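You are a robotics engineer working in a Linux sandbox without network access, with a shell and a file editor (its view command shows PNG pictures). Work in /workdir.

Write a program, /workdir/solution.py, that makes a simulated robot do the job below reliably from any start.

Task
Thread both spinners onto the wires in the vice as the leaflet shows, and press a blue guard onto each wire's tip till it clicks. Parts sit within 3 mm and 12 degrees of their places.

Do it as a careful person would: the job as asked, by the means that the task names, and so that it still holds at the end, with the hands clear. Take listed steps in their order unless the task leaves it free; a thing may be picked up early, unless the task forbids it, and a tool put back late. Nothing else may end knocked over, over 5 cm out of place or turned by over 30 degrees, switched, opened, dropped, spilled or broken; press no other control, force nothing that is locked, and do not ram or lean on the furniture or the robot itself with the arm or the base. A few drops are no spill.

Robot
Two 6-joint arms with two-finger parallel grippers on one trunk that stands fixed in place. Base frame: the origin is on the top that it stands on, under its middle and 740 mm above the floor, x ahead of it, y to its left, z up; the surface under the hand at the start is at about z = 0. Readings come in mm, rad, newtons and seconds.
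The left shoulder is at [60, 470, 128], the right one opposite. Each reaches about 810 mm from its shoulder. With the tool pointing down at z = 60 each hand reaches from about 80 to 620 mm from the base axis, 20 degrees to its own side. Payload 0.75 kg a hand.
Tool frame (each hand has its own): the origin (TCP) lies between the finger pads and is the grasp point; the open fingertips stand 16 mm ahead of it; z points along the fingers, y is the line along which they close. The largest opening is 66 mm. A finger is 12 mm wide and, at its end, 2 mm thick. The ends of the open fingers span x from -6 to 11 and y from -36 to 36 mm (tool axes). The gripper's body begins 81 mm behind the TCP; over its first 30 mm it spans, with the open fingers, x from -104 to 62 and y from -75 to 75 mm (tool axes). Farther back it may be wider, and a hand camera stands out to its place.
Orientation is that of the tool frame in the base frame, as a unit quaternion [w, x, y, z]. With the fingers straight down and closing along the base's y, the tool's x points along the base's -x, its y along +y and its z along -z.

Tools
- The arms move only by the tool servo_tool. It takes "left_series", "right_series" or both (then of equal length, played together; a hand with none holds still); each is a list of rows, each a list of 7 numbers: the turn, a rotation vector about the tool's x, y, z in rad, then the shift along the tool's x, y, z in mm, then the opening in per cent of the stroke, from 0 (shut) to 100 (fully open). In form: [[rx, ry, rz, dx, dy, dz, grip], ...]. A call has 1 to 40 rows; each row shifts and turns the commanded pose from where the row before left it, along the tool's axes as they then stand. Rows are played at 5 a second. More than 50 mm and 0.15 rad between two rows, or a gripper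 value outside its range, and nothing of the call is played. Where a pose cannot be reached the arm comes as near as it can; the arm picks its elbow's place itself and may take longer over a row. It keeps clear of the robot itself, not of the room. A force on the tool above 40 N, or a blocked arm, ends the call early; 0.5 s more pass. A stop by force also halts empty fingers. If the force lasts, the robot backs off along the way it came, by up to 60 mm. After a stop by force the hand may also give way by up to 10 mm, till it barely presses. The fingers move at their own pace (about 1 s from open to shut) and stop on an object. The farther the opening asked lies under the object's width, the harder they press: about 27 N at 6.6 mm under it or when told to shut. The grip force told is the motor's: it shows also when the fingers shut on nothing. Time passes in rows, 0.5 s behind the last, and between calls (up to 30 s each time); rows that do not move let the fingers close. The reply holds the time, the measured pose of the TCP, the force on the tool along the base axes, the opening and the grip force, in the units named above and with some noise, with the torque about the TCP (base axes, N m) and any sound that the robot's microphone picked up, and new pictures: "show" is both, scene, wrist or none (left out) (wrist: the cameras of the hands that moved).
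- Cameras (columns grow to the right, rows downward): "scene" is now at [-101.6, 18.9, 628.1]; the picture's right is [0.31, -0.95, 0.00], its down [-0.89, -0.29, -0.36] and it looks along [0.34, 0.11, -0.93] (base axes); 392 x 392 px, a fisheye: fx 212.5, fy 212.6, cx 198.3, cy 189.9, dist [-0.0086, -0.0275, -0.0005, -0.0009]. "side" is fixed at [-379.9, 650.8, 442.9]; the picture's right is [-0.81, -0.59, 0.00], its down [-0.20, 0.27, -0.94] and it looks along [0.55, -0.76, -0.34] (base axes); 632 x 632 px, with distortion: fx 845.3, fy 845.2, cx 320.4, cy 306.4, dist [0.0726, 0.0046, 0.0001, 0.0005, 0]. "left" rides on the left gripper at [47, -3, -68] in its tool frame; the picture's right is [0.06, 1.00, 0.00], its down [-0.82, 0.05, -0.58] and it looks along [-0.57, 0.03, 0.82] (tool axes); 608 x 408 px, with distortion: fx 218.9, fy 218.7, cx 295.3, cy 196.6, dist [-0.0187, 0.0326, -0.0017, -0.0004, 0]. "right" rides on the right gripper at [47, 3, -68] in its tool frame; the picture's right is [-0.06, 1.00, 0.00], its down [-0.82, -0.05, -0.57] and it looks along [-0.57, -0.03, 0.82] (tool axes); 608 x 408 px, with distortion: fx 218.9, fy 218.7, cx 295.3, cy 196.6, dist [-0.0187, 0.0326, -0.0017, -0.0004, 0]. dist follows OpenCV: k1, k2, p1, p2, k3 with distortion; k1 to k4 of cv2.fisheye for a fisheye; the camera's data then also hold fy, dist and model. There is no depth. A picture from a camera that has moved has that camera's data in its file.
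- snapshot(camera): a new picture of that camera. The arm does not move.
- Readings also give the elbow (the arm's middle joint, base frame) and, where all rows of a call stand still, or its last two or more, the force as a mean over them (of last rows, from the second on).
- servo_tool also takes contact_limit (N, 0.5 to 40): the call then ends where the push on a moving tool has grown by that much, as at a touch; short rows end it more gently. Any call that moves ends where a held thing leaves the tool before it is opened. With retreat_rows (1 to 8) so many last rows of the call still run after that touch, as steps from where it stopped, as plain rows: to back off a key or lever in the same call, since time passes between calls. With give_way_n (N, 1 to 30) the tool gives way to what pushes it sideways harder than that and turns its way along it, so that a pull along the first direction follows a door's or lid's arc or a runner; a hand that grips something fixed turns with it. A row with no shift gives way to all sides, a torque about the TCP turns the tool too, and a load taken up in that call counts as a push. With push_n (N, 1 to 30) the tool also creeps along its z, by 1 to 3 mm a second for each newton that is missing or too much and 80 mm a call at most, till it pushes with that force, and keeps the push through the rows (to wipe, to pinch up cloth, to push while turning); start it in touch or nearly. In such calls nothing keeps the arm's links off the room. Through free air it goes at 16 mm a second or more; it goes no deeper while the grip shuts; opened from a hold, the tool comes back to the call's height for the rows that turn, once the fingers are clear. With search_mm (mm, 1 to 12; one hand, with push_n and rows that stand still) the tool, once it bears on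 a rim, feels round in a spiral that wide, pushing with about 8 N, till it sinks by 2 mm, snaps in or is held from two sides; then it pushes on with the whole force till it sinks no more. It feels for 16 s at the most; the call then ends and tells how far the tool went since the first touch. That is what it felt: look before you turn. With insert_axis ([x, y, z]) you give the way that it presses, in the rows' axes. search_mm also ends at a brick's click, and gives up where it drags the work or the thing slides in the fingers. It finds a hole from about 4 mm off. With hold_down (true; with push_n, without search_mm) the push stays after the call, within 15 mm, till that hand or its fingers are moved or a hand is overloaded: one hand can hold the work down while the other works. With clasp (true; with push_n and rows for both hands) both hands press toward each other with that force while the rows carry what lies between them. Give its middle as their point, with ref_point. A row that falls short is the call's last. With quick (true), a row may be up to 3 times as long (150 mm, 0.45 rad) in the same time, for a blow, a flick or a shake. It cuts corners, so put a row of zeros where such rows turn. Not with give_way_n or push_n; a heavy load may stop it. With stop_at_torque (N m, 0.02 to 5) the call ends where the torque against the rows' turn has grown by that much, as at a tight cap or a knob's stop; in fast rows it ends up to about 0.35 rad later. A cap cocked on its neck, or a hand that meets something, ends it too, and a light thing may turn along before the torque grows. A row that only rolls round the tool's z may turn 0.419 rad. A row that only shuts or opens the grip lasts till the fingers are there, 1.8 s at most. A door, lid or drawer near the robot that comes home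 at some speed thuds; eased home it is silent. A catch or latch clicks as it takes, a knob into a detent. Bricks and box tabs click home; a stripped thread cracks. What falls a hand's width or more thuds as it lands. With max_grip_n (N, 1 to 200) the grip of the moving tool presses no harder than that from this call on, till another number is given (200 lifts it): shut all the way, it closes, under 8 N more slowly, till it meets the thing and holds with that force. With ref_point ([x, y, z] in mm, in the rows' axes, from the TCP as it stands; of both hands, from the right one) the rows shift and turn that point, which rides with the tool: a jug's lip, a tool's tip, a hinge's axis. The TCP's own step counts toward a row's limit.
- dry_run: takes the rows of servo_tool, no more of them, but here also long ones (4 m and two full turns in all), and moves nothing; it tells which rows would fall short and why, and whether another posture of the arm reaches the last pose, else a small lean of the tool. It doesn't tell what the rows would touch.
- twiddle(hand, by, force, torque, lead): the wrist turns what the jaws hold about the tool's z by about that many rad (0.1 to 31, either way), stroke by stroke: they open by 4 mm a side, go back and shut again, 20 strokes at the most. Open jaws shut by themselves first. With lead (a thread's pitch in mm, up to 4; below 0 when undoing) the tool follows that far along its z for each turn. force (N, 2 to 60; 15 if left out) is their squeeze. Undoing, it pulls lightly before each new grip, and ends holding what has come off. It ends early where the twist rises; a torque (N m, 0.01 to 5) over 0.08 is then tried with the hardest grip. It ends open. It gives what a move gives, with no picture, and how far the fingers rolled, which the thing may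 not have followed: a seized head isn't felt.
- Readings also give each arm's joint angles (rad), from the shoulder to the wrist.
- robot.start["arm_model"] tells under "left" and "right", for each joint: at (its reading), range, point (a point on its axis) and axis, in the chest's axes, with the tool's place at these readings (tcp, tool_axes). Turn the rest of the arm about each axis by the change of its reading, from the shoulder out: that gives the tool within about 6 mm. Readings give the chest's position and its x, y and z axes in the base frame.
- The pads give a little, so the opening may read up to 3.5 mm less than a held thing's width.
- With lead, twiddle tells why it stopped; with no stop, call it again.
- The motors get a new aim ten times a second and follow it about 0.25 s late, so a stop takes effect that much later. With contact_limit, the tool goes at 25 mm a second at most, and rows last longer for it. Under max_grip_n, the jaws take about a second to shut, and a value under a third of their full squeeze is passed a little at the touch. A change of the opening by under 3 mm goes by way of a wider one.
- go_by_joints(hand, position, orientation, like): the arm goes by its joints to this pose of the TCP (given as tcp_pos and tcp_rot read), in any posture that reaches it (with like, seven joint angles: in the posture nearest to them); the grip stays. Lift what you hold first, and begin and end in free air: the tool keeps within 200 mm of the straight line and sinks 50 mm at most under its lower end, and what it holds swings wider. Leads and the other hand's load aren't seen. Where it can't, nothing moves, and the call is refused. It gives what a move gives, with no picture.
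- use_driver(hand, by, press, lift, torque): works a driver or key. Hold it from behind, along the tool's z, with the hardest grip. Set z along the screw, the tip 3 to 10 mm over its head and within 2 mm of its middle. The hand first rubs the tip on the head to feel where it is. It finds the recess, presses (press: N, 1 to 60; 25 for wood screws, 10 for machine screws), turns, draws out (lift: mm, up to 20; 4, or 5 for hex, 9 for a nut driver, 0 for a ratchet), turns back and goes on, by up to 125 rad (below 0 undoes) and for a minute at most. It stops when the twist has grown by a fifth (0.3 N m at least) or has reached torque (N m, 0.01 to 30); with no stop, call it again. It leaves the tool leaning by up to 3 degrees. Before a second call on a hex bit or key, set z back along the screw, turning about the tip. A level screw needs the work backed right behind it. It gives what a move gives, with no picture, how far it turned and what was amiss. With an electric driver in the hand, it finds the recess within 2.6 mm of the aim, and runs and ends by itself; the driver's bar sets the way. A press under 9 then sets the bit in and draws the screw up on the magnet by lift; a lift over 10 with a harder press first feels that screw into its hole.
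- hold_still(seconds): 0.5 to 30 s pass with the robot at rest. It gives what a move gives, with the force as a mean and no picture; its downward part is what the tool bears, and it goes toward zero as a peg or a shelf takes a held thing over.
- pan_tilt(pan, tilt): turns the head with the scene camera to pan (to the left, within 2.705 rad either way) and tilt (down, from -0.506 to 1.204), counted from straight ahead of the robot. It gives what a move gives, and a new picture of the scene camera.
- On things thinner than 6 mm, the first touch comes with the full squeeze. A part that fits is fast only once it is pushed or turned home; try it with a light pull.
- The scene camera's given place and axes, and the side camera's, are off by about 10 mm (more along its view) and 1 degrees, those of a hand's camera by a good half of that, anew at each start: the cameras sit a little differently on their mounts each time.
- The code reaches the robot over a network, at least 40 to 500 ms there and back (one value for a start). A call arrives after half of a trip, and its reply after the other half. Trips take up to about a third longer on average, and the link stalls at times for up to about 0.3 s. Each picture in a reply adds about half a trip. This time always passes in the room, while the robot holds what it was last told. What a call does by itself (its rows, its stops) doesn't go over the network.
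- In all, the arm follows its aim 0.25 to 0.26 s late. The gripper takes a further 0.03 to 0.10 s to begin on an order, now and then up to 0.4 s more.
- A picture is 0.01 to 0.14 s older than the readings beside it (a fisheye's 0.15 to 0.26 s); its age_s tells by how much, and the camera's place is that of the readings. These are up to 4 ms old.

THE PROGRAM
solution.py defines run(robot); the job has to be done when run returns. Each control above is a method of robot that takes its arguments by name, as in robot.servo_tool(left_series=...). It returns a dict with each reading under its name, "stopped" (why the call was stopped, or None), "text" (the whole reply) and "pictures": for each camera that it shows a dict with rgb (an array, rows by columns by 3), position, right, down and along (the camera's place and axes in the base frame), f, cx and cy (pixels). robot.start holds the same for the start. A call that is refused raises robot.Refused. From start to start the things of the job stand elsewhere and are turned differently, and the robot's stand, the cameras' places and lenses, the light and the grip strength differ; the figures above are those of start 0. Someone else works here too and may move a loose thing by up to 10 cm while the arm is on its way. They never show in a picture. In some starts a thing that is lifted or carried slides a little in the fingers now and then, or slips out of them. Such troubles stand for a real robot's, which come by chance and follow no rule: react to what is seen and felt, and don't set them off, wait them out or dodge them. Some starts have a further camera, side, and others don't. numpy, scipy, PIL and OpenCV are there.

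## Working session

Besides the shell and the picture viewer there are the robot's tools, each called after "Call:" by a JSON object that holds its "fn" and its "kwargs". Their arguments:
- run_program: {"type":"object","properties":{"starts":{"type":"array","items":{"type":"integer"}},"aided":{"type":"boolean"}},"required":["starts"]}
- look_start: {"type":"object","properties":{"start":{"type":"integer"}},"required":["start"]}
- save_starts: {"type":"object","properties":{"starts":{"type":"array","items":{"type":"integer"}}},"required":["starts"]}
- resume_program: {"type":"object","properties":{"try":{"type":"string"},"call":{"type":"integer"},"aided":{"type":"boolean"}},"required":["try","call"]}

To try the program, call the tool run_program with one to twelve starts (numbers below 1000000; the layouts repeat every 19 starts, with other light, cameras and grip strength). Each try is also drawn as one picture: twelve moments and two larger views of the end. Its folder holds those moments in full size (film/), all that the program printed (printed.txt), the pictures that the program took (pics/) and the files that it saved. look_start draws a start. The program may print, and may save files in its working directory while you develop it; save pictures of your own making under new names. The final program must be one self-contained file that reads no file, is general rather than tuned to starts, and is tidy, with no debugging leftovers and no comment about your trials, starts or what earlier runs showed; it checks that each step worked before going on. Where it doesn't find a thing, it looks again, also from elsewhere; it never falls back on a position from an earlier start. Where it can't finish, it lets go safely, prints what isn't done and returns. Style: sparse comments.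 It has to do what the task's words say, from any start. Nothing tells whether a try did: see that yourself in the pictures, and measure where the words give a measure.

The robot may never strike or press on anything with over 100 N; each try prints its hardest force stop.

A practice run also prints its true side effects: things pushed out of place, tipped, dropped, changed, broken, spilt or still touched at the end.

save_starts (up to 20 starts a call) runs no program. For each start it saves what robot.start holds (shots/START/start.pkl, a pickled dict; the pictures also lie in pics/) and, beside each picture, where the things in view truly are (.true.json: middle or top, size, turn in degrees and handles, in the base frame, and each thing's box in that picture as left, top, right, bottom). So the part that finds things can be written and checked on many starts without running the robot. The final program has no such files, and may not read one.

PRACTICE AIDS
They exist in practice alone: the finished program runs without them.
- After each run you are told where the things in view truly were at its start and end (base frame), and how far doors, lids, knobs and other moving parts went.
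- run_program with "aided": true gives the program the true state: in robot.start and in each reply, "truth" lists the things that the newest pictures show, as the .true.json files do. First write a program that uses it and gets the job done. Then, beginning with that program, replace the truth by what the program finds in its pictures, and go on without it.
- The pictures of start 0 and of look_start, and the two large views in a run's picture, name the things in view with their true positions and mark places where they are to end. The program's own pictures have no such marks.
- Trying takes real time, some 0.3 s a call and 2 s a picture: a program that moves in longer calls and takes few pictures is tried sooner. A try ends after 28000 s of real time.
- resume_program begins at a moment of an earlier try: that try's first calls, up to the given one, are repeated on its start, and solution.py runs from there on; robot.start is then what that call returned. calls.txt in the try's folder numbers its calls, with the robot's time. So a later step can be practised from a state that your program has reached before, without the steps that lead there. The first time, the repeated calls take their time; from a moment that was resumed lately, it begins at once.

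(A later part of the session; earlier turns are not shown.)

```bash
cd /workdir; sed -n 1270,1670p solution.py
```

```text
    return strain(np.array(postures[:count])) + ramp(free[:count].min(), 25, 6) ** 2 + ((low - seat) / 60) ** 2, R, low


def thread_ways(hand, part, grip, width, wire):
    """All ways down the wire with this grip, the cheapest first."""
    # With the camera too far below the fingers, it would not see the kit.
    if abs(grip[1, 2]) > 0.55 or np.arctan2(grip[0, 2], -grip[2, 2]) < -0.75:
        return []
    yaws = np.arange(90, 450, 180 if part.shape.wings else 15) * DEG
    return sorted(filter(None, (way_down(hand, part, grip, width, wire, rot(EZ * yaw), 6) for yaw in yaws)),
                  key=lambda way: way[0])


def choose(hands, part, wire):
    """The cheapest hand and grasp that take the part from where it lies onto the wire (with no wire: anywhere)."""
    best, onward = (np.inf, None, None), {}
    for grasp in grasps(part, (0,) if wire else (0, -3, 3)):
        for hand in hands:
            key = hand, tuple(np.round(grasp.choice[1][2], 2)), grasp.width > 30
            if grasp.cost + onward.get(key, 0) >= best[0] or wire and not grasp.threads:
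                continue
            cost = pick_cost(hand, part, grasp)
            if wire and cost < best[0] and key not in onward:
                ways = thread_ways(hand, part, grasp.grip, grasp.width, wire)
                onward[key] = ways[0][0] if ways else np.inf
            if cost + onward.get(key, 0) < best[0]:
                best = cost + onward.get(key, 0), hand, grasp
    return best[1:]


def choose_turn(hands, part, goal):
    """The cheapest hand and grasp that suit a blade on its wire both as it lies and at the goal."""
    best, start = (np.inf, None, None), part.T
    for grasp in grasps(part, (0,)):
        for hand in hands:
            cost = pick_cost(hand, part, grasp) if 2 * grasp.cost < best[0] else np.inf
            if cost < best[0]:
                part.T = goal
                after = Grasp(part, *grasp.choice)
                cost, part.T = cost + pick_cost(hand, part, after), start
                if cost < best[0] and np.abs(hand.posture(after.tool) - hand.posture(grasp.tool)).max() < 2.5:
                    best = cost, hand, grasp
    return best[1:]


class Job:
    def __init__(self, robot):
        self.robot, self.rng = robot, np.random.default_rng(0)
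        self.steps = [[Part(name) for name in step] for step in LEAFLET]
        self.parts = [part for step in self.steps for part in step]
        self.room, self.hands = None, []

    def prepare(self):
        """Find the kit, calibrate both hands on it and take stock of the parts."""
        for pan, tilt in ((0, 1.15), (-0.3, 1.0), (0.3, 1.0), (0, 0.85)):
            base = find_kit(self.robot.pan_tilt(pan=pan, tilt=tilt)['pictures']['scene'])
            if base is not None:
                break
        else:
            raise Trouble('the board with the vice is not in sight')
        self.room = Room(base, self.parts)
        self.hands = [Hand(self.robot, name, self.room) for name in ('right', 'left')]
        self.hands[0].other, self.hands[1].other = self.hands[::-1]
        for hand in self.hands:
            for _ in range(5):
                with self.retrying():
                    for each in self.hands:
                        each.park()
                    calibrate(hand, self.rng)
                    break
            else:
                raise Trouble('the %s camera cannot be calibrated' % hand.name)
        bases = [nudge(hand.root, hand.errors[:6]) @ frame(p=-hand.shoulder) for hand in self.hands]
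        self.room.base = nudge(bases[0], gap(bases[1], bases[0]) / 2)
        views = []
        for _ in range(3):
            views += self.look_over(np.array([20, 0, 0]), [200, 385], 18)
            leaflet = find_leaflet(views)
            if leaflet is not None:
                self.room.leaflet = leaflet - [2, 0]
            self.identify(views, anew=True)
            if all(part.T is not None for part in self.parts):
                break

    def look_over(self, middle, extent, most):
        low, high = np.clip(middle[:2] + np.outer([-1, 1], extent), *self.room.bench())
        places = low + (high - low) * np.mgrid[0:1:17j, 0:1:33j].reshape(2, -1).T
        return survey(self.hands, np.array([[*p, floor_at(p) + 8] for p in places]), self.rng, most)

    def identify(self, views, anew):
        """Find the missing parts, or all loose ones anew, since one may have been taken for another."""
        for part in self.parts:
            if anew and not any(part in wire.stack for wire in self.room.wires):
                part.T, part.on_peg = None, False
        find_parts(views, self.room, [part for part in self.parts if part.T is None])

    def search(self, part, attempt):
        """Look for a part where it was last, and farther afield with each attempt."""
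        extent, most = ((120, 6), (260, 16), (1000, 34))[min(attempt, 2)]
        self.identify(self.look_over(part.last_seen, [extent, extent], most), anew=attempt > 1)
        if part.T is None:
            raise Trouble('the %s is not to be seen' % part.name)

    def close_ups(self, point, slope, distance, count, views=()):
        """Pictures of a point from different sides, taken one at a time by whichever hand is nearer."""
        eyes = [view.eye for view in views]
        for _ in range(count):
            for hand in sorted(self.hands, key=lambda hand: np.linalg.norm(hand.pose()[:3, 3] - point)):
                q = hand.vantage(point, slope, distance, eyes)
                if q is not None:
                    hand.opening = OPEN
                    view = hand.travel(q, show=True)
                    eyes.append(view.eye)
                    yield view
                    break

    def inspect(self, part, views):
        """Make sure how a loose part rests, from close pictures."""
        before = part.T
        plain = views and upright(before) and part.kind not in ('bead', 'blade') and part.colour != 'silver'
        views = [*views, *self.close_ups(before[:3, 3], 0.6, 150, 0 if plain else 3 - len(views), views)]
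        part.T, share = part.examine(views)
        part.views, part.inspected = views + part.views, True
        if share < 0.25:
            part.lose('is no longer where it was')
        return plain and upright(part.T) and before[2, 2] * part.T[2, 2] > 0

    def plan(self, part, wire):
        """A hand and a grasp that suit the wire, or else at least serve to move the part."""
        hand, grasp = choose(self.hands, part, wire)
        if hand is None and not part.inspected:
            self.inspect(part, [])
            hand, grasp = choose(self.hands, part, wire)
        if hand is None:
            hand, grasp = choose(self.hands, part, None)
        if hand is None:
            part.failed_grasps = []
            part.lose('cannot be taken as it lies')
        return hand, grasp

    def hover(self, hand, grasp):
        hand.other.park()
        hand.opening = grasp.opening
        return hand.travel(hand.reachable(grasp.at(grasp.hover + 40)), show=True)

    def take(self, hand, part, grasp, view):
        """Come down round a resting part and shut the fingers on it; gives its pose in the tool frame."""
        seen = part.recheck(view, 2)
        for _ in range(4):
            part.T = seen
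            grasp = Grasp(part, *grasp.choice)
            hand.approach(view.slack @ grasp.at(grasp.hover), grasp.up, min(1.2, (grasp.opening - grasp.width) / 9))
            view = hand.snap()
            seen = part.recheck(view, 1.5)
            miss = (seen - part.T + grasp.tool - view.tool)[:3, 3]
            if across(miss, grasp.up) < 1.8:
                break
        else:
            raise Trouble('the fingers did not come over the %s' % part.name)
        hand.glide((miss @ grasp.up) * grasp.up, wait=1)
        hand.grip(0)
        if not -4 < hand.width - grasp.width < 1.5:
            hand.grip(grasp.opening)
            part.lose('was not caught by the fingers')
        return frame(grasp.grip[:3, :3], carry(inverse(hand.pose()) @ view.slack, seen[:3, 3]) * [1, 0, 1])

    def pick(self, part, wire):
        """Lift the part in the way that suits the wire; gives the hand that holds it."""
        hand, grasp = self.plan(part, wire)
        try:
            view = self.hover(hand, grasp)
            if not (part.on_peg or part.inspected):
                before = part.T
                part.recheck(view, 2)
                if self.inspect(part, [view]):
                    part.T = before
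                else:
                    hand, grasp = self.plan(part, wire)
                    view = self.hover(hand, grasp)
            part.grip = part.taken = self.take(hand, part, grasp, view)
        except Trouble:
            part.failed_grasps.append(grasp.tool[:3, :3])
            raise
        part.lay = (grasp.tool @ part.grip)[:3, :3]
        part.T, part.on_peg, part.inspected, part.failed_grasps, hand.load = None, False, False, [], part
        hand.glide(grasp.up * 14, 3)
        hand.glide(grasp.up * (grasp.hover + 16), 10)
        return hand

    def sink(self, hand, part, distance, step):
        reply = hand.glide(-distance * EZ, step, show=True)
        return part.in_hand(hand.look(reply['pictures'][hand.name]))

    def align(self, hand, part, wire, R):
        """Bring the held part's hole over the tip; gives its height above it, and how low the grip as seen lets it go."""
        half, tip = part.shape.half, wire.tip[2]
        view = hand.travel(hand.reachable(wire.at(tip + half + 35, R) @ inverse(squared(part.grip, half))), show=True)
        part.in_hand(view)
        for attempt in range(7):
            way = way_down(hand, part, part.grip, hand.width, wire, R, 2)
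            if way is None:
                raise Trouble('the %s has shifted in the fingers' % part.name)
            hand.approach(view.slack @ wire.at(tip + half + 5.5, R) @ inverse(squared(part.grip, half)), EZ, 0.6)
            view = hand.snap()
            miss = carry(part.in_hand(view), -half * EZ) - wire.tip
            if across(miss) < 0.8 + 0.15 * attempt:
                return miss[2], way[2]
        raise Trouble('the %s did not come over the tip' % part.name)

    def enter(self, hand, part, wire, height):
        """Lower the aligned part a little way onto the wire; gives its pose."""
        for depth in (height + 6, 4):
            T = self.sink(hand, part, max(depth, 2), 2)
            miss = carry(T, -part.shape.half * EZ) - wire.tip
            if across(miss) > 2.5:
                break
            if miss[2] < -2.5:
                return T
        raise Trouble('the %s missed the wire' % part.name)

    def lower(self, hand, part, wire, T, low):
        if T[2, 3] - low > 2.5:
            T = self.sink(hand, part, T[2, 3] - low, 5)
        if across(T[:3, 3] - wire.tip) > 3.5:
            raise Trouble('the %s is beside the wire' % part.name)
        if T[2, 3] > wire.tip[2]:
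            raise Trouble('the %s sticks at the tip' % part.name)

    def press(self, hand, part):
        for _ in range(20):
            if self.room.clicked():
                return
            reply = hand.glide(-2.5 * EZ, 1.3)
            if reply[hand.name + '_wrist_force'][2] > 26 and not self.room.clicked():
                break
        raise Trouble('the %s did not click' % part.name)

    def let_go(self, hand, part, wire, push=0.0):
        hand.grip(min(hand.width + 14, OPEN), push)
        hand.load, part.T, part.grip, part.last_seen = None, None, None, wire.tip
        hand.rise(wire.tip[2] + 45)

    def thread(self, hand, part, wire, R, low):
        self.room.sounds.clear()
        height, lowest = self.align(hand, part, wire, R)
        T = self.enter(hand, part, wire, height)
        if part.kind == 'guard':
            self.press(hand, part)
        else:
            self.lower(hand, part, wire, T, max(low, lowest))
        self.let_go(hand, part, wire, 0.4 * (part.kind == 'guard'))

    def on_wire(self, part, wire, least=0.4):
        """The part's pose if close pictures show it in its place on the wire, else None."""
        seat = wire.seat(part)
        for view in self.close_ups(wire.at(seat)[:3, 3], 0.7, 165, 3):
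            yaws = np.arange(0, 180, 18) * DEG if part.shape.wings else [0]
            T, share, _ = max((part.fit([view], wire.at(seat, rot(EZ * yaw)), [0.7, 0.7, 1.5, 0.05, 0.05, 0.2], (6, 4, 3))
                               for yaw in yaws), key=lambda found: found[1])
            if share > least and np.linalg.norm(T[:3, 3] - wire.at(seat)[:3, 3]) < 3.5:
                return wire.at(seat, rot(EZ * heading_of(T)))
        return None

    def twist(self, part, wire):
        for turn in -askew(part.T) * np.array([1, 0.5, 0.25]):
            hand, grasp = choose_turn(self.hands, part, part.T @ frame(rot(EZ * turn)))
            if hand:
                break
        else:
            raise Trouble('the %s cannot be reached on its wire' % part.name)
        view = self.hover(hand, grasp)
        self.take(hand, part, grasp, view)
        axis, held = view.slack @ wire.at(0), hand.pose()
        postures = [hand.reachable(axis @ frame(rot(EZ * t)) @ inverse(axis) @ held) for t in np.linspace(0, turn, 9)]
        hand.play([q + sag(q) for q in postures], wait=1)
        self.let_go(hand, part, wire)

    def straighten(self, part, wire):
        """Turn a blade on its wire till it is seen to lie along the vice; tells whether it does."""
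        for _ in range(6):
            with self.retrying():
                part.T = self.on_wire(part, wire, 0.3)
                if part.T is None:
                    raise Trouble('the %s does not show on its wire' % part.name)
                if abs(askew(part.T)) < 7 * DEG:
                    return True
                self.twist(part, wire)
        return False

    def set_down(self, hand, part):
        """Lay the held part on a free patch, upright if the grip allows it."""
        options = []
        for u, v in np.mgrid[-140:150:18, -280:281:20].reshape(2, -1).T:
            patch = np.array([[u + a, v + b, 0.0] for a in (-35, 0, 35) for b in (-35, 0, 35)])
            if len({floor_at(p) for p in patch}) == 1 and floor_at(patch[4]) < VICE_TOP:
                room = self.room.distance(patch + (floor_at(patch[4]) + 12) * EZ).min()
                options.append((np.hypot(u - 55, v) / 200 + ramp(room, 12, 0) * 3 + self.rng.uniform(0, 0.3), patch[4]))
        lays = [(np.eye(3), 1.5)] * int(part.grip[2, 2] < -0.6)
        if part.shape.polar and part.lay[2, 2] < -0.8:
            lays += [(part.lay @ rot(part.grip[1, :3] * turn), 3) for turn in (1.3, -1.3)]
        hanging = tool_axes(0, 0.2) @ part.grip[:3, :3]
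        for R, gap_below in lays + [(R, height) for height in (1.5, 4, 8, 14) for R in (part.lay, hanging)]:
            for _, place in sorted(options, key=lambda option: option[0])[:25]:
                for yaw in self.rng.permutation(12) * np.pi / 6:
                    T = part.shape.resting(rot(EZ * yaw) @ R, place)
                    tools = [frame(p=(gap_below + height) * EZ) @ T @ inverse(part.grip) for height in (0, 12, 30, 48)]
                    postures = [hand.posture(tool) for tool in tools]
                    if all(q is not None for q in postures) and np.all(
                            hand.clearance(postures, min(hand.width + 12, OPEN), alone=True) > [-1, 8, 10, 12]):
                        view = hand.travel(postures[3], show=True)
                        hand.approach(view.slack @ tools[1], EZ, 2)
                        hand.glide((carry(view.slack, tools[0][:3, 3]) - hand.pose()[:3, 3]) * EZ - EZ, 3, wait=1)
                        hand.grip(min(hand.width + 12, OPEN))
                        hand.load, part.grip, part.T, part.views, part.last_seen = None, None, T, [], T[:3, 3]
                        return hand.rise(70)
        raise Trouble('there is no free place for the %s' % part.name)

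    def recover(self):
        """After a trouble: note what has left the fingers, and lift the hands clear."""
        for hand in self.hands:
            with suppress(Trouble):
                place = hand.pose()[:3, 3]
                if hand.opening == 0:
                    hand.play([], wait=3)
                if hand.load and hand.width < 3:
                    hand.load.grip, hand.load.last_seen, hand.load = None, place, None
                if hand.opening == 0 and not hand.load:
                    hand.grip(min(hand.width + 24, OPEN))
                hand.rise(245 if min(across(place - wire.tip) for wire in self.room.wires) < 40 and place[2] > 60 else 75)

    @contextmanager
    def retrying(self):
        try:
            yield
        except (Trouble, self.robot.Refused) as trouble:
            print('Trying again:', trouble)
            self.recover()

    def fit_on(self, part, wire):
        misses, searches = 0, 0
        for _ in range(30):
            with self.retrying():
                hand = next((hand for hand in self.hands if hand.load is part), None)
                if hand is None and part.T is None and across(part.last_seen - wire.tip) < 30:
                    part.T = self.on_wire(part, wire, 0.28 if searches > 1 else 0.4)
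                    part.inspected = part.T is not None
                    if part.inspected and (part.kind != 'guard' or self.room.clicked()):
                        return wire.stack.append(part)
                if hand is None and part.T is None:
                    if searches == 7:
                        break
                    searches += 1
                    self.search(part, searches - 1)
                if hand is None:
                    hand, misses, searches = self.pick(part, wire), 0, 0
                if misses:
                    part.in_hand(hand.snap(), knocked=True)
                ways = thread_ways(hand, part, part.grip, hand.width, wire)
                if ways and misses < (2 if part.kind == 'bead' else 3):
                    misses += 1
                    self.thread(hand, part, wire, *ways[0 if misses < 3 else len(ways) // 2][1:])
                else:
                    self.set_down(hand, part)
        raise Trouble('the %s could not be put on the %s wire' % (part.name, wire.name))

    def work(self):
        self.prepare()
        for step in self.steps:
            for part, wire in zip(step, self.room.wires):
                self.fit_on(part, wire)
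                if part.shape.wings and abs(askew(part.T)) > 7 * DEG:
                    self.straighten(part, wire)
        blades = [(part, wire) for wire in self.room.wires for part in wire.stack if part.shape.wings]
        crooked = [part.name for part, wire in blades if not self.straighten(part, wire)]
        if crooked:
            raise Trouble('the %s is not seen to lie along the vice' % ' and the '.join(crooked))

    def withdraw(self):
        """Put down whatever is still held and take the hands away."""
        for hand in self.hands:
            for _ in range(3):
                with self.retrying():
                    if hand.load:
                        self.set_down(hand, hand.load)
                    hand.park()

    def missing(self):
        done = [part for wire in (self.room.wires if self.room else []) for part in wire.stack]
        return ['%s on the %s wire' % (part.name, name)
                for step in self.steps for part, name in zip(step, WIRES) if part not in done]


def run(robot):
    job = Job(robot)
    try:
        job.work()
        print('Both spinners are threaded and their guards have clicked home.')
    except (Trouble, robot.Refused) as trouble:
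        print('Stopped: %s. Not done: %s.' % (trouble, ', '.join(job.missing()) or 'setting the blades straight'))
    finally:
        job.withdraw()
```

```bash
cd /workdir; for s in 300 301 309; do ls runs/028_start$s/pics | grep png | tail -5 | tr '\n' ' '; echo; done; df -h /workdir | tail -1
```

```text
538_right.png 539_right.png 549_right.png 550_right.png 551_right.png 
547_left.png 548_left.png 557_left.png 558_left.png 559_left.png 
507_left.png 508_left.png 520_left.png 521_left.png 522_left.png 
/dev/vda        252G  7.7G   74G  10% /
```

```bash
cd /workdir; export OMP_NUM_THREADS=1 OPENBLAS_NUM_THREADS=1; cat > dev/endpics.py <<'EOF'
import sys, glob, cv2, numpy as np
run=sys.argv[1]
tiles=[]
for d in sorted(glob.glob(f'runs/{run}_start*')):
    ps=sorted(glob.glob(d+'/pics/*.png'), key=lambda p:int(p.split('/')[-1].split('_')[0]))
    im=cv2.imread(ps[-1])
    im=cv2.resize(im[0:330,130:470],None,fx=1.15,fy=1.15,interpolation=cv2.INTER_CUBIC)
    cv2.putText(im,d.split('start')[-1],(5,20),0,0.7,(0,255,255),2)
    tiles.append(im)
while len(tiles)%4: tiles.append(0*tiles[0])
cv2.imwrite('v/end.png',np.vstack([np.hstack(tiles[i:i+4]) for i in range(0,len(tiles),4)]))
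EOF
python3 dev/endpics.py 028
```

```text
(no output)
```

View /workdir/v/end.png

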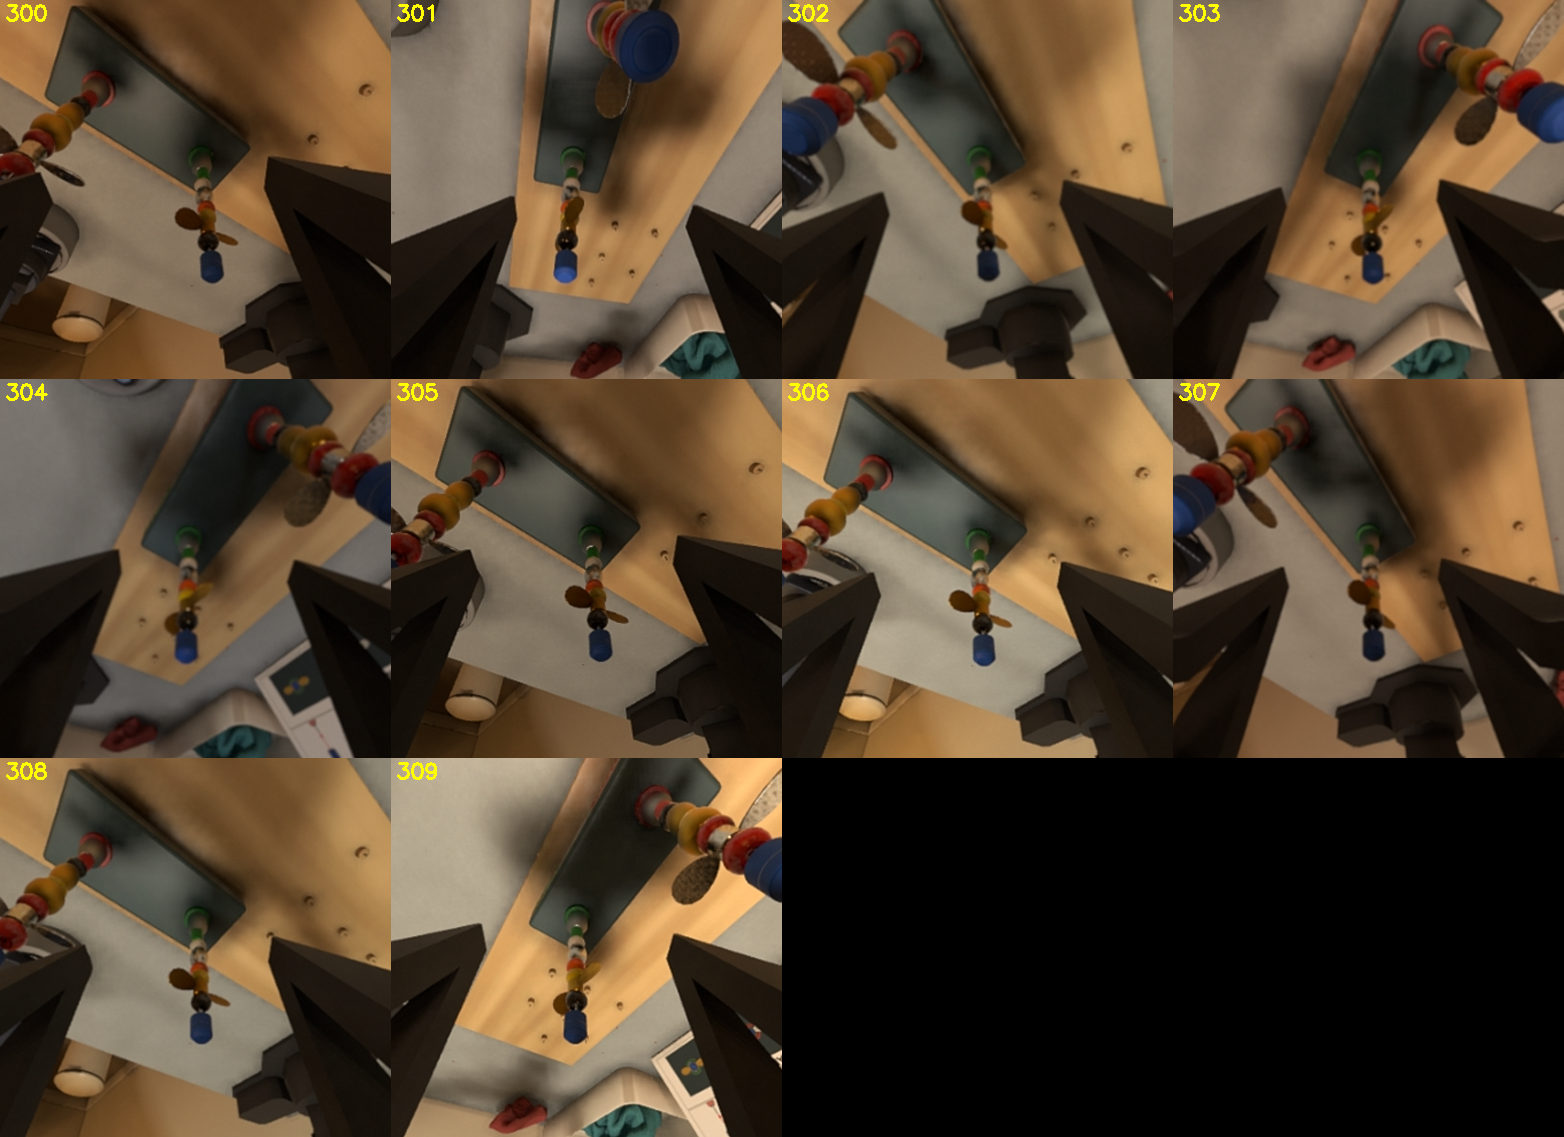

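```bash
cd /workdir; export OMP_NUM_THREADS=1 OPENBLAS_NUM_THREADS=1; python3 - <<'EOF'
import glob, cv2, numpy as np
rows=[]
for s in (300,308):
    ps=sorted(glob.glob(f'runs/028_start{s}/pics/*.png'), key=lambda p:int(p.split('/')[-1].split('_')[0]))
    rows.append(np.hstack([cv2.imread(p) for p in (ps[-2],ps[-1])]))
cv2.imwrite('v/end2.png',np.vstack(rows))
EOF
```

```text
(no output)
```

View /workdir/v/end2.png

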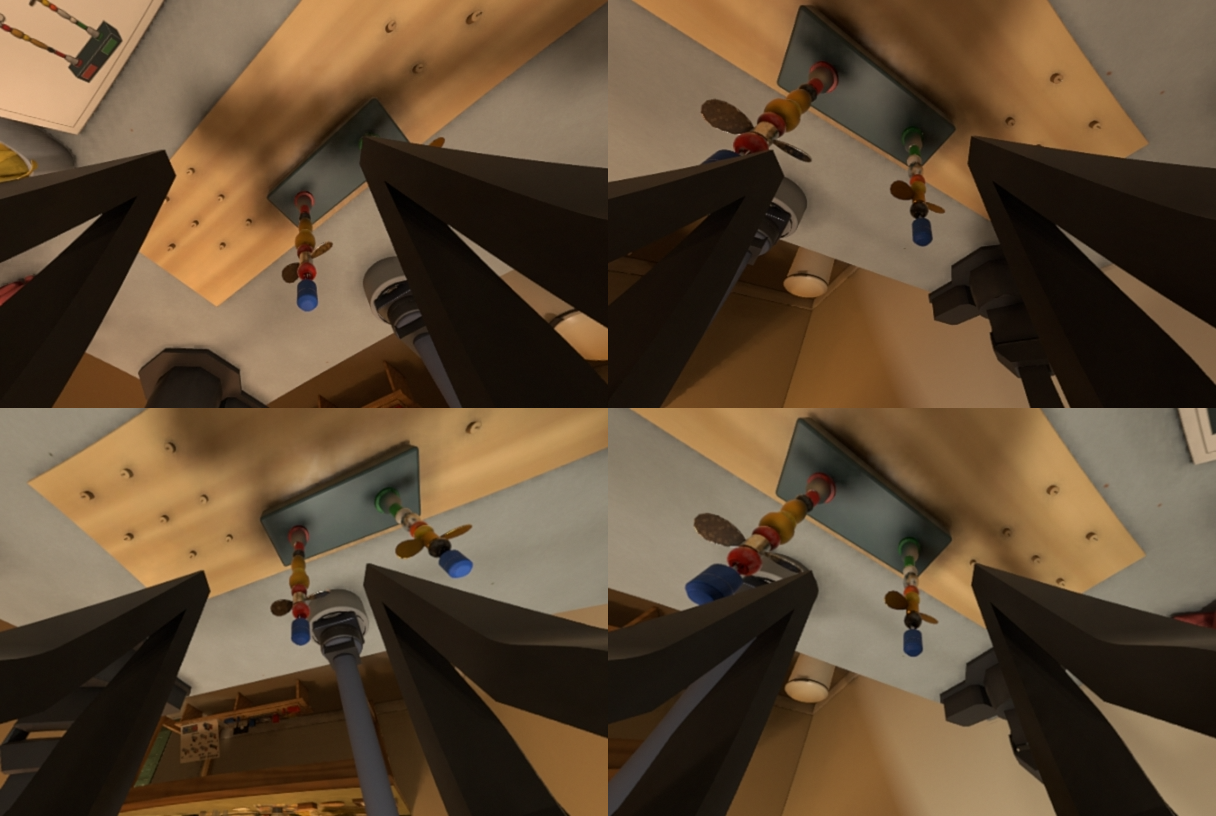

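Call:
{"fn": "run_program", "kwargs": {"starts": [310,311,312,313,314,315,316,317,318,319], "aided": false}}

```text
start 310: the program ran to its end; ended at 1000 s after 402 calls; force stops 0; side effects: none; picture: runs/029_start310/film.png
truly, at the start (base frame, mm): red sleeve middle [323.0, -371.0, 5.0], turned 34.0 degrees; black bead middle [243.0, 149.0, 22.0], turned -90.0 degrees; brass spinner body middle [314.0, -23.0, 22.0], turned -11.0 degrees; yellow bead middle [295.0, 89.0, 22.0], turned -90.0 degrees; brass bell weight middle [340.0, -136.0, 7.0], turned -153.0 degrees; red bead middle [191.0, 149.0, 22.0], turned -90.0 degrees; silver twin blade middle [132.0, -303.0, 15.0], turned 34.0 degrees; red bead middle [295.0, 209.0, 22.0], turned -90.0 degrees; green sleeve middle [391.0, -219.0, 9.0], turned 127.0 degrees; white bead middle [243.0, 89.0, 22.0], turned -90.0 degrees; silver spinner body middle [136.0, -235.0, 19.0], turned 86.0 degrees; orange bead middle [295.0, 149.0, 22.0], turned -90.0 degrees; yellow bead middle [191.0, 89.0, 22.0], turned -90.0 degrees; brass twin blade middle [391.0, -111.0, 6.0], turned -67.0 degrees; black bead middle [243.0, 209.0, 22.0], turned -90.0 degrees; blue tip guard middle [147.0, -201.0, 17.0], turned 132.0 degrees
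truly, at the end (base frame, mm): red sleeve middle [170.0, -1.0, 76.0], turned 119.0 degrees; black bead middle [170.0, -100.0, 153.0], turned 15.0 degrees; brass spinner body middle [170.0, -1.0, 108.0], turned -73.0 degrees; yellow bead middle [170.0, -101.0, 131.0], turned -4.0 degrees; brass bell weight middle [170.0, -1.0, 138.0], turned -54.0 degrees; red bead middle [170.0, -2.0, 172.0], turned 106.0 degrees; silver twin blade middle [170.0, -1.0, 161.0], turned -90.0 degrees; red bead middle [169.0, -1.0, 149.0], turned 15.0 degrees; green sleeve middle [170.0, -101.0, 76.0], turned -32.0 degrees; white bead middle [170.0, -101.0, 90.0], turned 150.0 degrees; silver spinner body middle [171.0, -101.0, 105.0], turned 174.0 degrees; orange bead middle [170.0, -101.0, 120.0], turned 61.0 degrees; yellow bead middle [169.0, -1.0, 126.0], turned 0.0 degrees; brass twin blade middle [171.0, -101.0, 142.0], turned -90.0 degrees; black bead middle [170.0, -1.0, 90.0], turned 15.0 degrees; blue tip guard middle [170.0, -1.0, 192.0], turned -19.0 degrees
Both spinners are threaded and their guards have clicked home.

start 311: the program ran to its end; ended at 1249 s after 444 calls; force stops 0; side effects: none; picture: runs/029_start311/film.png
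truly, at the start (base frame, mm): red sleeve middle [373.0, -22.0, 9.0], turned -80.0 degrees; black bead middle [243.0, 149.0, 22.0], turned -90.0 degrees; brass spinner body middle [378.0, -326.0, 13.0], turned -58.0 degrees; yellow bead middle [295.0, 89.0, 22.0], turned -90.0 degrees; brass bell weight middle [382.0, -109.0, 7.0], turned 23.0 degrees; red bead middle [191.0, 149.0, 22.0], turned -90.0 degrees; silver twin blade middle [312.0, -131.0, 15.0], turned -179.0 degrees; red bead middle [295.0, 209.0, 22.0], turned -90.0 degrees; green sleeve middle [97.0, -25.0, 9.0], turned 64.0 degrees; white bead middle [243.0, 89.0, 22.0], turned -90.0 degrees; silver spinner body middle [231.0, -19.0, 19.0], turned 154.0 degrees; orange bead middle [295.0, 149.0, 22.0], turned -90.0 degrees; yellow bead middle [191.0, 89.0, 22.0], turned -90.0 degrees; brass twin blade middle [160.0, -346.0, 15.0], turned 12.0 degrees; black bead middle [243.0, 209.0, 22.0], turned -90.0 degrees; blue tip guard middle [351.0, 203.0, 8.0], turned 150.0 degrees
truly, at the end (base frame, mm): red sleeve middle [170.0, -1.0, 76.0], turned -110.0 degrees; black bead middle [170.0, -1.0, 90.0], turned 45.0 degrees; brass spinner body middle [170.0, -1.0, 108.0], turned 80.0 degrees; yellow bead middle [170.0, -100.0, 131.0], turned -5.0 degrees; brass bell weight middle [170.0, 0.0, 138.0], turned 113.0 degrees; red bead middle [170.0, -1.0, 172.0], turned 21.0 degrees; silver twin blade middle [171.0, -1.0, 161.0], turned 91.0 degrees; red bead middle [170.0, -1.0, 149.0], turned -20.0 degrees; green sleeve middle [170.0, -101.0, 76.0], turned -159.0 degrees; white bead middle [170.0, -101.0, 90.0], turned 150.0 degrees; silver spinner body middle [170.0, -101.0, 105.0], turned -37.0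 degrees; orange bead middle [170.0, -102.0, 120.0], turned 104.0 degrees; yellow bead middle [170.0, -1.0, 126.0], turned -164.0 degrees; brass twin blade middle [170.0, -102.0, 142.0], turned -89.0 degrees; black bead middle [170.0, -101.0, 153.0], turned 179.0 degrees; blue tip guard middle [170.0, -1.0, 192.0], turned -30.0 degrees
Trying again: the red sleeve is no longer where it was
Both spinners are threaded and their guards have clicked home.

start 312: the program ran to its end; ended at 1136 s after 473 calls; force stops 0; side effects: none; picture: runs/029_start312/film.png
truly, at the start (base frame, mm): red sleeve middle [341.0, -44.0, 5.0], turned 83.0 degrees; black bead middle [243.0, 149.0, 22.0], turned -90.0 degrees; brass spinner body middle [341.0, -383.0, 6.0], turned -116.0 degrees; yellow bead middle [295.0, 89.0, 22.0], turned -90.0 degrees; brass bell weight middle [100.0, -42.0, 7.0], turned 83.0 degrees; red bead middle [191.0, 149.0, 22.0], turned -90.0 degrees; silver twin blade middle [349.0, 125.0, 6.0], turned 50.0 degrees; red bead middle [295.0, 209.0, 22.0], turned -90.0 degrees; green sleeve middle [261.0, -57.0, 18.0], turned 29.0 degrees; white bead middle [243.0, 89.0, 22.0], turned -90.0 degrees; silver spinner body middle [371.0, -31.0, 10.0], turned 45.0 degrees; orange bead middle [295.0, 149.0, 22.0], turned -90.0 degrees; yellow bead middle [191.0, 89.0, 22.0], turned -90.0 degrees; brass twin blade middle [316.0, -312.0, 15.0], turned -46.0 degrees; black bead middle [243.0, 209.0, 22.0], turned -90.0 degrees; blue tip guard middle [290.0, 37.0, 17.0], turned 73.0 degrees
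truly, at the end (base frame, mm): red sleeve middle [170.0, -1.0, 76.0], turned 76.0 degrees; black bead middle [170.0, -1.0, 90.0], turned 16.0 degrees; brass spinner body middle [171.0, -1.0, 108.0], turned -179.0 degrees; yellow bead middle [170.0, -101.0, 131.0], turned -7.0 degrees; brass bell weight middle [170.0, -1.0, 138.0], turned -114.0 degrees; red bead middle [170.0, -1.0, 149.0], turned -21.0 degrees; silver twin blade middle [170.0, -2.0, 161.0], turned -90.0 degrees; red bead middle [170.0, -1.0, 172.0], turned 105.0 degrees; green sleeve middle [170.0, -100.0, 76.0], turned 179.0 degrees; white bead middle [170.0, -101.0, 90.0], turned -5.0 degrees; silver spinner body middle [171.0, -101.0, 105.0], turned 135.0 degrees; orange bead middle [170.0, -101.0, 120.0], turned -122.0 degrees; yellow bead middle [170.0, -1.0, 126.0], turned 150.0 degrees; brass twin blade middle [170.0, -101.0, 142.0], turned -89.0 degrees; black bead middle [170.0, -101.0, 153.0], turned 148.0 degrees; blue tip guard middle [170.0, -101.0, 173.0], turned -125.0 degrees
Trying again: the red bead missed the wire
Both spinners are threaded and their guards have clicked home.

start 313: the program ran to its end; ended at 1200 s after 445 calls; force stops 0; side effects: none; picture: runs/029_start313/film.png
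truly, at the start (base frame, mm): red sleeve middle [191.0, -297.0, 5.0], turned 68.0 degrees; black bead middle [343.0, 149.0, 22.0], turned -90.0 degrees; brass spinner body middle [439.0, -368.0, 13.0], turned -53.0 degrees; yellow bead middle [395.0, 89.0, 22.0], turned -90.0 degrees; brass bell weight middle [295.0, -220.0, 16.0], turned 176.0 degrees; red bead middle [291.0, 149.0, 22.0], turned -90.0 degrees; silver twin blade middle [295.0, -359.0, 15.0], turned -178.0 degrees; red bead middle [395.0, 209.0, 22.0], turned -90.0 degrees; green sleeve middle [369.0, -97.0, 18.0], turned -163.0 degrees; white bead middle [343.0, 89.0, 22.0], turned -90.0 degrees; silver spinner body middle [192.0, -79.0, 10.0], turned 59.0 degrees; orange bead middle [395.0, 149.0, 22.0], turned -90.0 degrees; yellow bead middle [291.0, 89.0, 22.0], turned -90.0 degrees; brass twin blade middle [456.0, -204.0, 6.0], turned 94.0 degrees; black bead middle [343.0, 209.0, 22.0], turned -90.0 degrees; blue tip guard middle [206.0, -15.0, 6.0], turned 90.0 degrees
truly, at the end (base frame, mm): red sleeve middle [270.0, -1.0, 76.0], turned -29.0 degrees; black bead middle [270.0, -1.0, 90.0], turned 15.0 degrees; brass spinner body middle [270.0, 0.0, 108.0], turned 143.0 degrees; yellow bead middle [270.0, -101.0, 131.0], turned -173.0 degrees; brass bell weight middle [270.0, 0.0, 138.0], turned -67.0 degrees; red bead middle [270.0, 0.0, 149.0], turned 1.0 degrees; silver twin blade middle [270.0, 0.0, 161.0], turned 91.0 degrees; red bead middle [270.0, 0.0, 172.0], turned 153.0 degrees; green sleeve middle [270.0, -101.0, 76.0], turned 20.0 degrees; white bead middle [270.0, -101.0, 90.0], turned 179.0 degrees; silver spinner body middle [270.0, -100.0, 105.0], turned 142.0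 degrees; orange bead middle [270.0, -100.0, 120.0], turned -105.0 degrees; yellow bead middle [271.0, -1.0, 126.0], turned 1.0 degrees; brass twin blade middle [270.0, -100.0, 142.0], turned -89.0 degrees; black bead middle [271.0, -100.0, 153.0], turned -165.0 degrees; blue tip guard middle [270.0, -1.0, 192.0], turned 40.0 degrees
Both spinners are threaded and their guards have clicked home.

start 314: the program ran to its end; ended at 1174 s after 422 calls; force stops 0; side effects: none; picture: runs/029_start314/film.png
truly, at the start (base frame, mm): red sleeve middle [162.0, -217.0, 18.0], turned -61.0 degrees; black bead middle [243.0, 149.0, 22.0], turned -90.0 degrees; brass spinner body middle [266.0, 21.0, 22.0], turned -82.0 degrees; yellow bead middle [295.0, 89.0, 22.0], turned -90.0 degrees; brass bell weight middle [259.0, -88.0, 16.0], turned 108.0 degrees; red bead middle [191.0, 149.0, 22.0], turned -90.0 degrees; silver twin blade middle [287.0, 114.0, 15.0], turned 179.0 degrees; red bead middle [295.0, 209.0, 22.0], turned -90.0 degrees; green sleeve middle [310.0, -20.0, 18.0], turned -10.0 degrees; white bead middle [243.0, 89.0, 22.0], turned -90.0 degrees; silver spinner body middle [383.0, 37.0, 10.0], turned 121.0 degrees; orange bead middle [295.0, 149.0, 22.0], turned -90.0 degrees; yellow bead middle [191.0, 89.0, 22.0], turned -90.0 degrees; black bead middle [243.0, 209.0, 22.0], turned -90.0 degrees; blue tip guard middle [381.0, -208.0, 8.0], turned -125.0 degrees; blue tip guard middle [191.0, -370.0, 8.0], turned -81.0 degrees
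truly, at the end (base frame, mm): red sleeve middle [170.0, 0.0, 76.0], turned -167.0 degrees; black bead middle [170.0, -1.0, 90.0], turned 105.0 degrees; brass spinner body middle [170.0, 0.0, 108.0], turned -74.0 degrees; yellow bead middle [170.0, -101.0, 131.0], turned 17.0 degrees; brass bell weight middle [170.0, -1.0, 138.0], turned -132.0 degrees; red bead middle [170.0, -2.0, 172.0], turned 45.0 degrees; silver twin blade middle [170.0, -2.0, 161.0], turned 90.0 degrees; red bead middle [170.0, 0.0, 149.0], turned 79.0 degrees; green sleeve middle [171.0, -101.0, 76.0], turned -172.0 degrees; white bead middle [171.0, -101.0, 90.0], turned -97.0 degrees; silver spinner body middle [170.0, -101.0, 105.0], turned -148.0 degrees; orange bead middle [170.0, -102.0, 120.0], turned 60.0 degrees; yellow bead middle [171.0, -1.0, 126.0], turned 150.0 degrees; brass twin blade middle [170.0, -100.0, 142.0], turned -90.0 degrees; black bead middle [170.0, -102.0, 153.0], turned 60.0 degrees; blue tip guard middle [170.0, -101.0, 173.0], turned -33.0 degrees
Trying again: the brass body is no longer where it was
Both spinners are threaded and their guards have clicked home.

start 315: the program ran to its end; ended at 1055 s after 406 calls; force stops 0; side effects: none; picture: runs/029_start315/film.png
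truly, at the start (base frame, mm): red sleeve middle [352.0, -118.0, 9.0], turned -86.0 degrees; black bead middle [243.0, 149.0, 22.0], turned -90.0 degrees; brass spinner body middle [364.0, 101.0, 13.0], turned -26.0 degrees; yellow bead middle [295.0, 89.0, 22.0], turned -90.0 degrees; brass bell weight middle [285.0, -286.0, 16.0], turned 137.0 degrees; red bead middle [191.0, 149.0, 22.0], turned -90.0 degrees; silver twin blade middle [121.0, -273.0, 15.0], turned 43.0 degrees; red bead middle [295.0, 209.0, 22.0], turned -90.0 degrees; green sleeve middle [243.0, 18.0, 18.0], turned 10.0 degrees; white bead middle [243.0, 89.0, 22.0], turned -90.0 degrees; silver spinner body middle [317.0, -334.0, 19.0], turned 58.0 degrees; orange bead middle [295.0, 149.0, 22.0], turned -90.0 degrees; yellow bead middle [191.0, 89.0, 22.0], turned -90.0 degrees; brass twin blade middle [366.0, -226.0, 6.0], turned -144.0 degrees; black bead middle [243.0, 209.0, 22.0], turned -90.0 degrees; blue tip guard middle [215.0, -330.0, 17.0], turned 60.0 degrees
truly, at the end (base frame, mm): red sleeve middle [170.0, -1.0, 76.0], turned 156.0 degrees; black bead middle [170.0, 0.0, 90.0], turned 75.0 degrees; brass spinner body middle [170.0, 0.0, 108.0], turned 152.0 degrees; yellow bead middle [170.0, -101.0, 131.0], turned 1.0 degrees; brass bell weight middle [169.0, -1.0, 138.0], turned -144.0 degrees; red bead middle [170.0, -1.0, 172.0], turned -4.0 degrees; silver twin blade middle [170.0, -1.0, 161.0], turned 91.0 degrees; red bead middle [170.0, -1.0, 149.0], turned 75.0 degrees; green sleeve middle [170.0, -100.0, 76.0], turned -158.0 degrees; white bead middle [170.0, -101.0, 90.0], turned 150.0 degrees; silver spinner body middle [170.0, -101.0, 105.0], turned 148.0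 degrees; orange bead middle [170.0, -101.0, 120.0], turned -120.0 degrees; yellow bead middle [170.0, -1.0, 126.0], turned 165.0 degrees; brass twin blade middle [170.0, -101.0, 142.0], turned -89.0 degrees; black bead middle [170.0, -101.0, 153.0], turned 159.0 degrees; blue tip guard middle [170.0, -1.0, 192.0], turned -66.0 degrees
Both spinners are threaded and their guards have clicked home.

start 316: the program ran to its end; ended at 1095 s after 402 calls; force stops 0; side effects: none; picture: runs/029_start316/film.png
truly, at the start (base frame, mm): red sleeve middle [134.0, -347.0, 18.0], turned 147.0 degrees; black bead middle [193.0, 149.0, 22.0], turned -90.0 degrees; brass spinner body middle [49.0, -237.0, 13.0], turned -74.0 degrees; yellow bead middle [245.0, 89.0, 22.0], turned -90.0 degrees; brass bell weight middle [260.0, -161.0, 16.0], turned -67.0 degrees; red bead middle [141.0, 149.0, 22.0], turned -90.0 degrees; silver twin blade middle [271.0, -235.0, 15.0], turned -132.0 degrees; red bead middle [245.0, 209.0, 22.0], turned -90.0 degrees; green sleeve middle [119.0, -178.0, 18.0], turned -126.0 degrees; white bead middle [193.0, 89.0, 22.0], turned -90.0 degrees; silver spinner body middle [292.0, 83.0, 6.0], turned -84.0 degrees; orange bead middle [245.0, 149.0, 22.0], turned -90.0 degrees; yellow bead middle [141.0, 89.0, 22.0], turned -90.0 degrees; brass twin blade middle [325.0, -36.0, 6.0], turned -85.0 degrees; black bead middle [193.0, 209.0, 22.0], turned -90.0 degrees; blue tip guard middle [316.0, -222.0, 8.0], turned -159.0 degrees
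truly, at the end (base frame, mm): red sleeve middle [121.0, -1.0, 76.0], turned 26.0 degrees; black bead middle [120.0, -102.0, 153.0], turned -75.0 degrees; brass spinner body middle [121.0, -1.0, 108.0], turned 14.0 degrees; yellow bead middle [120.0, -100.0, 131.0], turned 141.0 degrees; brass bell weight middle [119.0, -1.0, 138.0], turned 98.0 degrees; red bead middle [120.0, -1.0, 172.0], turned 149.0 degrees; silver twin blade middle [120.0, -1.0, 161.0], turned -90.0 degrees; red bead middle [120.0, 0.0, 149.0], turned 1.0 degrees; green sleeve middle [120.0, -101.0, 76.0], turned 111.0 degrees; white bead middle [121.0, -101.0, 90.0], turned -79.0 degrees; silver spinner body middle [121.0, -101.0, 105.0], turned -132.0 degrees; orange bead middle [120.0, -101.0, 120.0], turned 98.0 degrees; yellow bead middle [121.0, -2.0, 126.0], turned 30.0 degrees; brass twin blade middle [120.0, -102.0, 142.0], turned -89.0 degrees; black bead middle [121.0, -1.0, 90.0], turned 2.0 degrees; blue tip guard middle [120.0, -1.0, 192.0], turned -54.0 degrees
Both spinners are threaded and their guards have clicked home.

start 317: the program ran to its end; ended at 1157 s after 469 calls; force stops 0; side effects: none; picture: runs/029_start317/film.png
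truly, at the start (base frame, mm): red sleeve middle [220.0, -253.0, 18.0], turned 144.0 degrees; black bead middle [343.0, 149.0, 22.0], turned -90.0 degrees; brass spinner body middle [412.0, 26.0, 22.0], turned 66.0 degrees; yellow bead middle [395.0, 89.0, 22.0], turned -90.0 degrees; brass bell weight middle [364.0, -401.0, 8.0], turned 74.0 degrees; red bead middle [291.0, 149.0, 22.0], turned -90.0 degrees; silver twin blade middle [318.0, -281.0, 15.0], turned -157.0 degrees; red bead middle [395.0, 209.0, 22.0], turned -90.0 degrees; green sleeve middle [264.0, -227.0, 18.0], turned -79.0 degrees; white bead middle [343.0, 89.0, 22.0], turned -90.0 degrees; silver spinner body middle [412.0, -285.0, 19.0], turned 131.0 degrees; orange bead middle [395.0, 149.0, 22.0], turned -90.0 degrees; yellow bead middle [291.0, 89.0, 22.0], turned -90.0 degrees; brass twin blade middle [475.0, -231.0, 6.0], turned -106.0 degrees; black bead middle [343.0, 209.0, 22.0], turned -90.0 degrees; blue tip guard middle [367.0, 283.0, 6.0], turned 177.0 degrees
truly, at the end (base frame, mm): red sleeve middle [270.0, -1.0, 76.0], turned -60.0 degrees; black bead middle [270.0, 0.0, 90.0], turned 135.0 degrees; brass spinner body middle [270.0, -2.0, 108.0], turned -42.0 degrees; yellow bead middle [270.0, -2.0, 126.0], turned 44.0 degrees; brass bell weight middle [270.0, 0.0, 138.0], turned 168.0 degrees; red bead middle [271.0, -1.0, 149.0], turned 90.0 degrees; silver twin blade middle [270.0, -1.0, 161.0], turned 91.0 degrees; red bead middle [270.0, -1.0, 172.0], turned 0.0 degrees; green sleeve middle [270.0, -101.0, 76.0], turned -114.0 degrees; white bead middle [271.0, -101.0, 90.0], turned 177.0 degrees; silver spinner body middle [270.0, -101.0, 105.0], turned -103.0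 degrees; orange bead middle [270.0, -101.0, 120.0], turned -105.0 degrees; yellow bead middle [271.0, -101.0, 131.0], turned 2.0 degrees; brass twin blade middle [270.0, -101.0, 142.0], turned -90.0 degrees; black bead middle [270.0, -101.0, 153.0], turned 16.0 degrees; blue tip guard middle [270.0, -1.0, 192.0], turned -73.0 degrees
Trying again: the red sleeve is no longer where it was
Both spinners are threaded and their guards have clicked home.

start 318: the program ran to its end; ended at 1154 s after 438 calls; force stops 0; side effects: none; picture: runs/029_start318/film.png
truly, at the start (base frame, mm): red sleeve middle [204.0, -369.0, 9.0], turned 65.0 degrees; black bead middle [243.0, 149.0, 22.0], turned -90.0 degrees; brass spinner body middle [284.0, -332.0, 22.0], turned 83.0 degrees; yellow bead middle [295.0, 89.0, 22.0], turned -90.0 degrees; brass bell weight middle [368.0, -45.0, 8.0], turned 108.0 degrees; red bead middle [191.0, 149.0, 22.0], turned -90.0 degrees; silver twin blade middle [342.0, 69.0, 7.0], turned 143.0 degrees; red bead middle [295.0, 209.0, 22.0], turned -90.0 degrees; green sleeve middle [232.0, 40.0, 18.0], turned -148.0 degrees; white bead middle [243.0, 89.0, 22.0], turned -90.0 degrees; silver spinner body middle [348.0, -217.0, 10.0], turned -12.0 degrees; orange bead middle [295.0, 149.0, 22.0], turned -90.0 degrees; yellow bead middle [191.0, 89.0, 22.0], turned -90.0 degrees; brass twin blade middle [186.0, -205.0, 16.0], turned -134.0 degrees; black bead middle [243.0, 209.0, 22.0], turned -90.0 degrees; blue tip guard middle [99.0, -264.0, 8.0], turned -135.0 degrees
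truly, at the end (base frame, mm): red sleeve middle [171.0, -1.0, 76.0], turned -154.0 degrees; black bead middle [170.0, -2.0, 90.0], turned 4.0 degrees; brass spinner body middle [171.0, -1.0, 108.0], turned -7.0 degrees; yellow bead middle [170.0, -102.0, 131.0], turned -9.0 degrees; brass bell weight middle [170.0, -1.0, 138.0], turned 42.0 degrees; red bead middle [170.0, -1.0, 149.0], turned 105.0 degrees; silver twin blade middle [169.0, -1.0, 161.0], turned 91.0 degrees; red bead middle [170.0, -1.0, 172.0], turned 0.0 degrees; green sleeve middle [170.0, -101.0, 76.0], turned -28.0 degrees; white bead middle [171.0, -101.0, 90.0], turned -74.0 degrees; silver spinner body middle [170.0, -101.0, 105.0], turned 96.0 degrees; orange bead middle [170.0, -102.0, 120.0], turned 149.0 degrees; yellow bead middle [170.0, -2.0, 126.0], turned 126.0 degrees; brass twin blade middle [171.0, -101.0, 142.0], turned 90.0 degrees; black bead middle [170.0, -101.0, 153.0], turned 30.0 degrees; blue tip guard middle [170.0, -1.0, 192.0], turned 62.0 degrees
Trying again: the green sleeve is no longer where it was
Trying again: the silver blade is no longer where it was
Both spinners are threaded and their guards have clicked home.

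start 319: the program ran to its end; ended at 1121 s after 467 calls; force stops 0; side effects: none; picture: runs/029_start319/film.png
truly, at the start (base frame, mm): red sleeve middle [176.0, -318.0, 18.0], turned 64.0 degrees; black bead middle [293.0, 149.0, 22.0], turned -90.0 degrees; brass spinner body middle [441.0, -212.0, 13.0], turned 25.0 degrees; yellow bead middle [345.0, 89.0, 22.0], turned -90.0 degrees; brass bell weight middle [260.0, -162.0, 16.0], turned -23.0 degrees; red bead middle [241.0, 149.0, 22.0], turned -90.0 degrees; silver twin blade middle [212.0, -272.0, 15.0], turned 23.0 degrees; red bead middle [345.0, 209.0, 22.0], turned -90.0 degrees; green sleeve middle [360.0, -67.0, 18.0], turned 53.0 degrees; white bead middle [293.0, 89.0, 22.0], turned -90.0 degrees; silver spinner body middle [393.0, -73.0, 10.0], turned -77.0 degrees; orange bead middle [345.0, 149.0, 22.0], turned -90.0 degrees; yellow bead middle [241.0, 89.0, 22.0], turned -90.0 degrees; brass twin blade middle [426.0, -142.0, 6.0], turned 30.0 degrees; black bead middle [293.0, 209.0, 22.0], turned -90.0 degrees; blue tip guard middle [173.0, 212.0, 17.0], turned 60.0 degrees
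truly, at the end (base frame, mm): red sleeve middle [220.0, -1.0, 76.0], turned 161.0 degrees; black bead middle [221.0, -100.0, 153.0], turned 112.0 degrees; brass spinner body middle [220.0, 0.0, 108.0], turned 157.0 degrees; yellow bead middle [220.0, 0.0, 126.0], turned 42.0 degrees; brass bell weight middle [220.0, 0.0, 138.0], turned -126.0 degrees; red bead middle [220.0, -1.0, 149.0], turned 0.0 degrees; silver twin blade middle [220.0, -1.0, 161.0], turned -89.0 degrees; red bead middle [220.0, -1.0, 172.0], turned 101.0 degrees; green sleeve middle [220.0, -100.0, 76.0], turned 143.0 degrees; white bead middle [220.0, -101.0, 90.0], turned -167.0 degrees; silver spinner body middle [220.0, -100.0, 105.0], turned 12.0 degrees; orange bead middle [220.0, -101.0, 120.0], turned 180.0 degrees; yellow bead middle [220.0, -101.0, 131.0], turned 8.0 degrees; brass twin blade middle [221.0, -100.0, 142.0], turned 91.0 degrees; black bead middle [220.0, -1.0, 90.0], turned 1.0 degrees; blue tip guard middle [220.0, -101.0, 173.0], turned -73.0 degrees
Trying again: the black bead missed the wire
Both spinners are threaded and their guards have clicked home.
```

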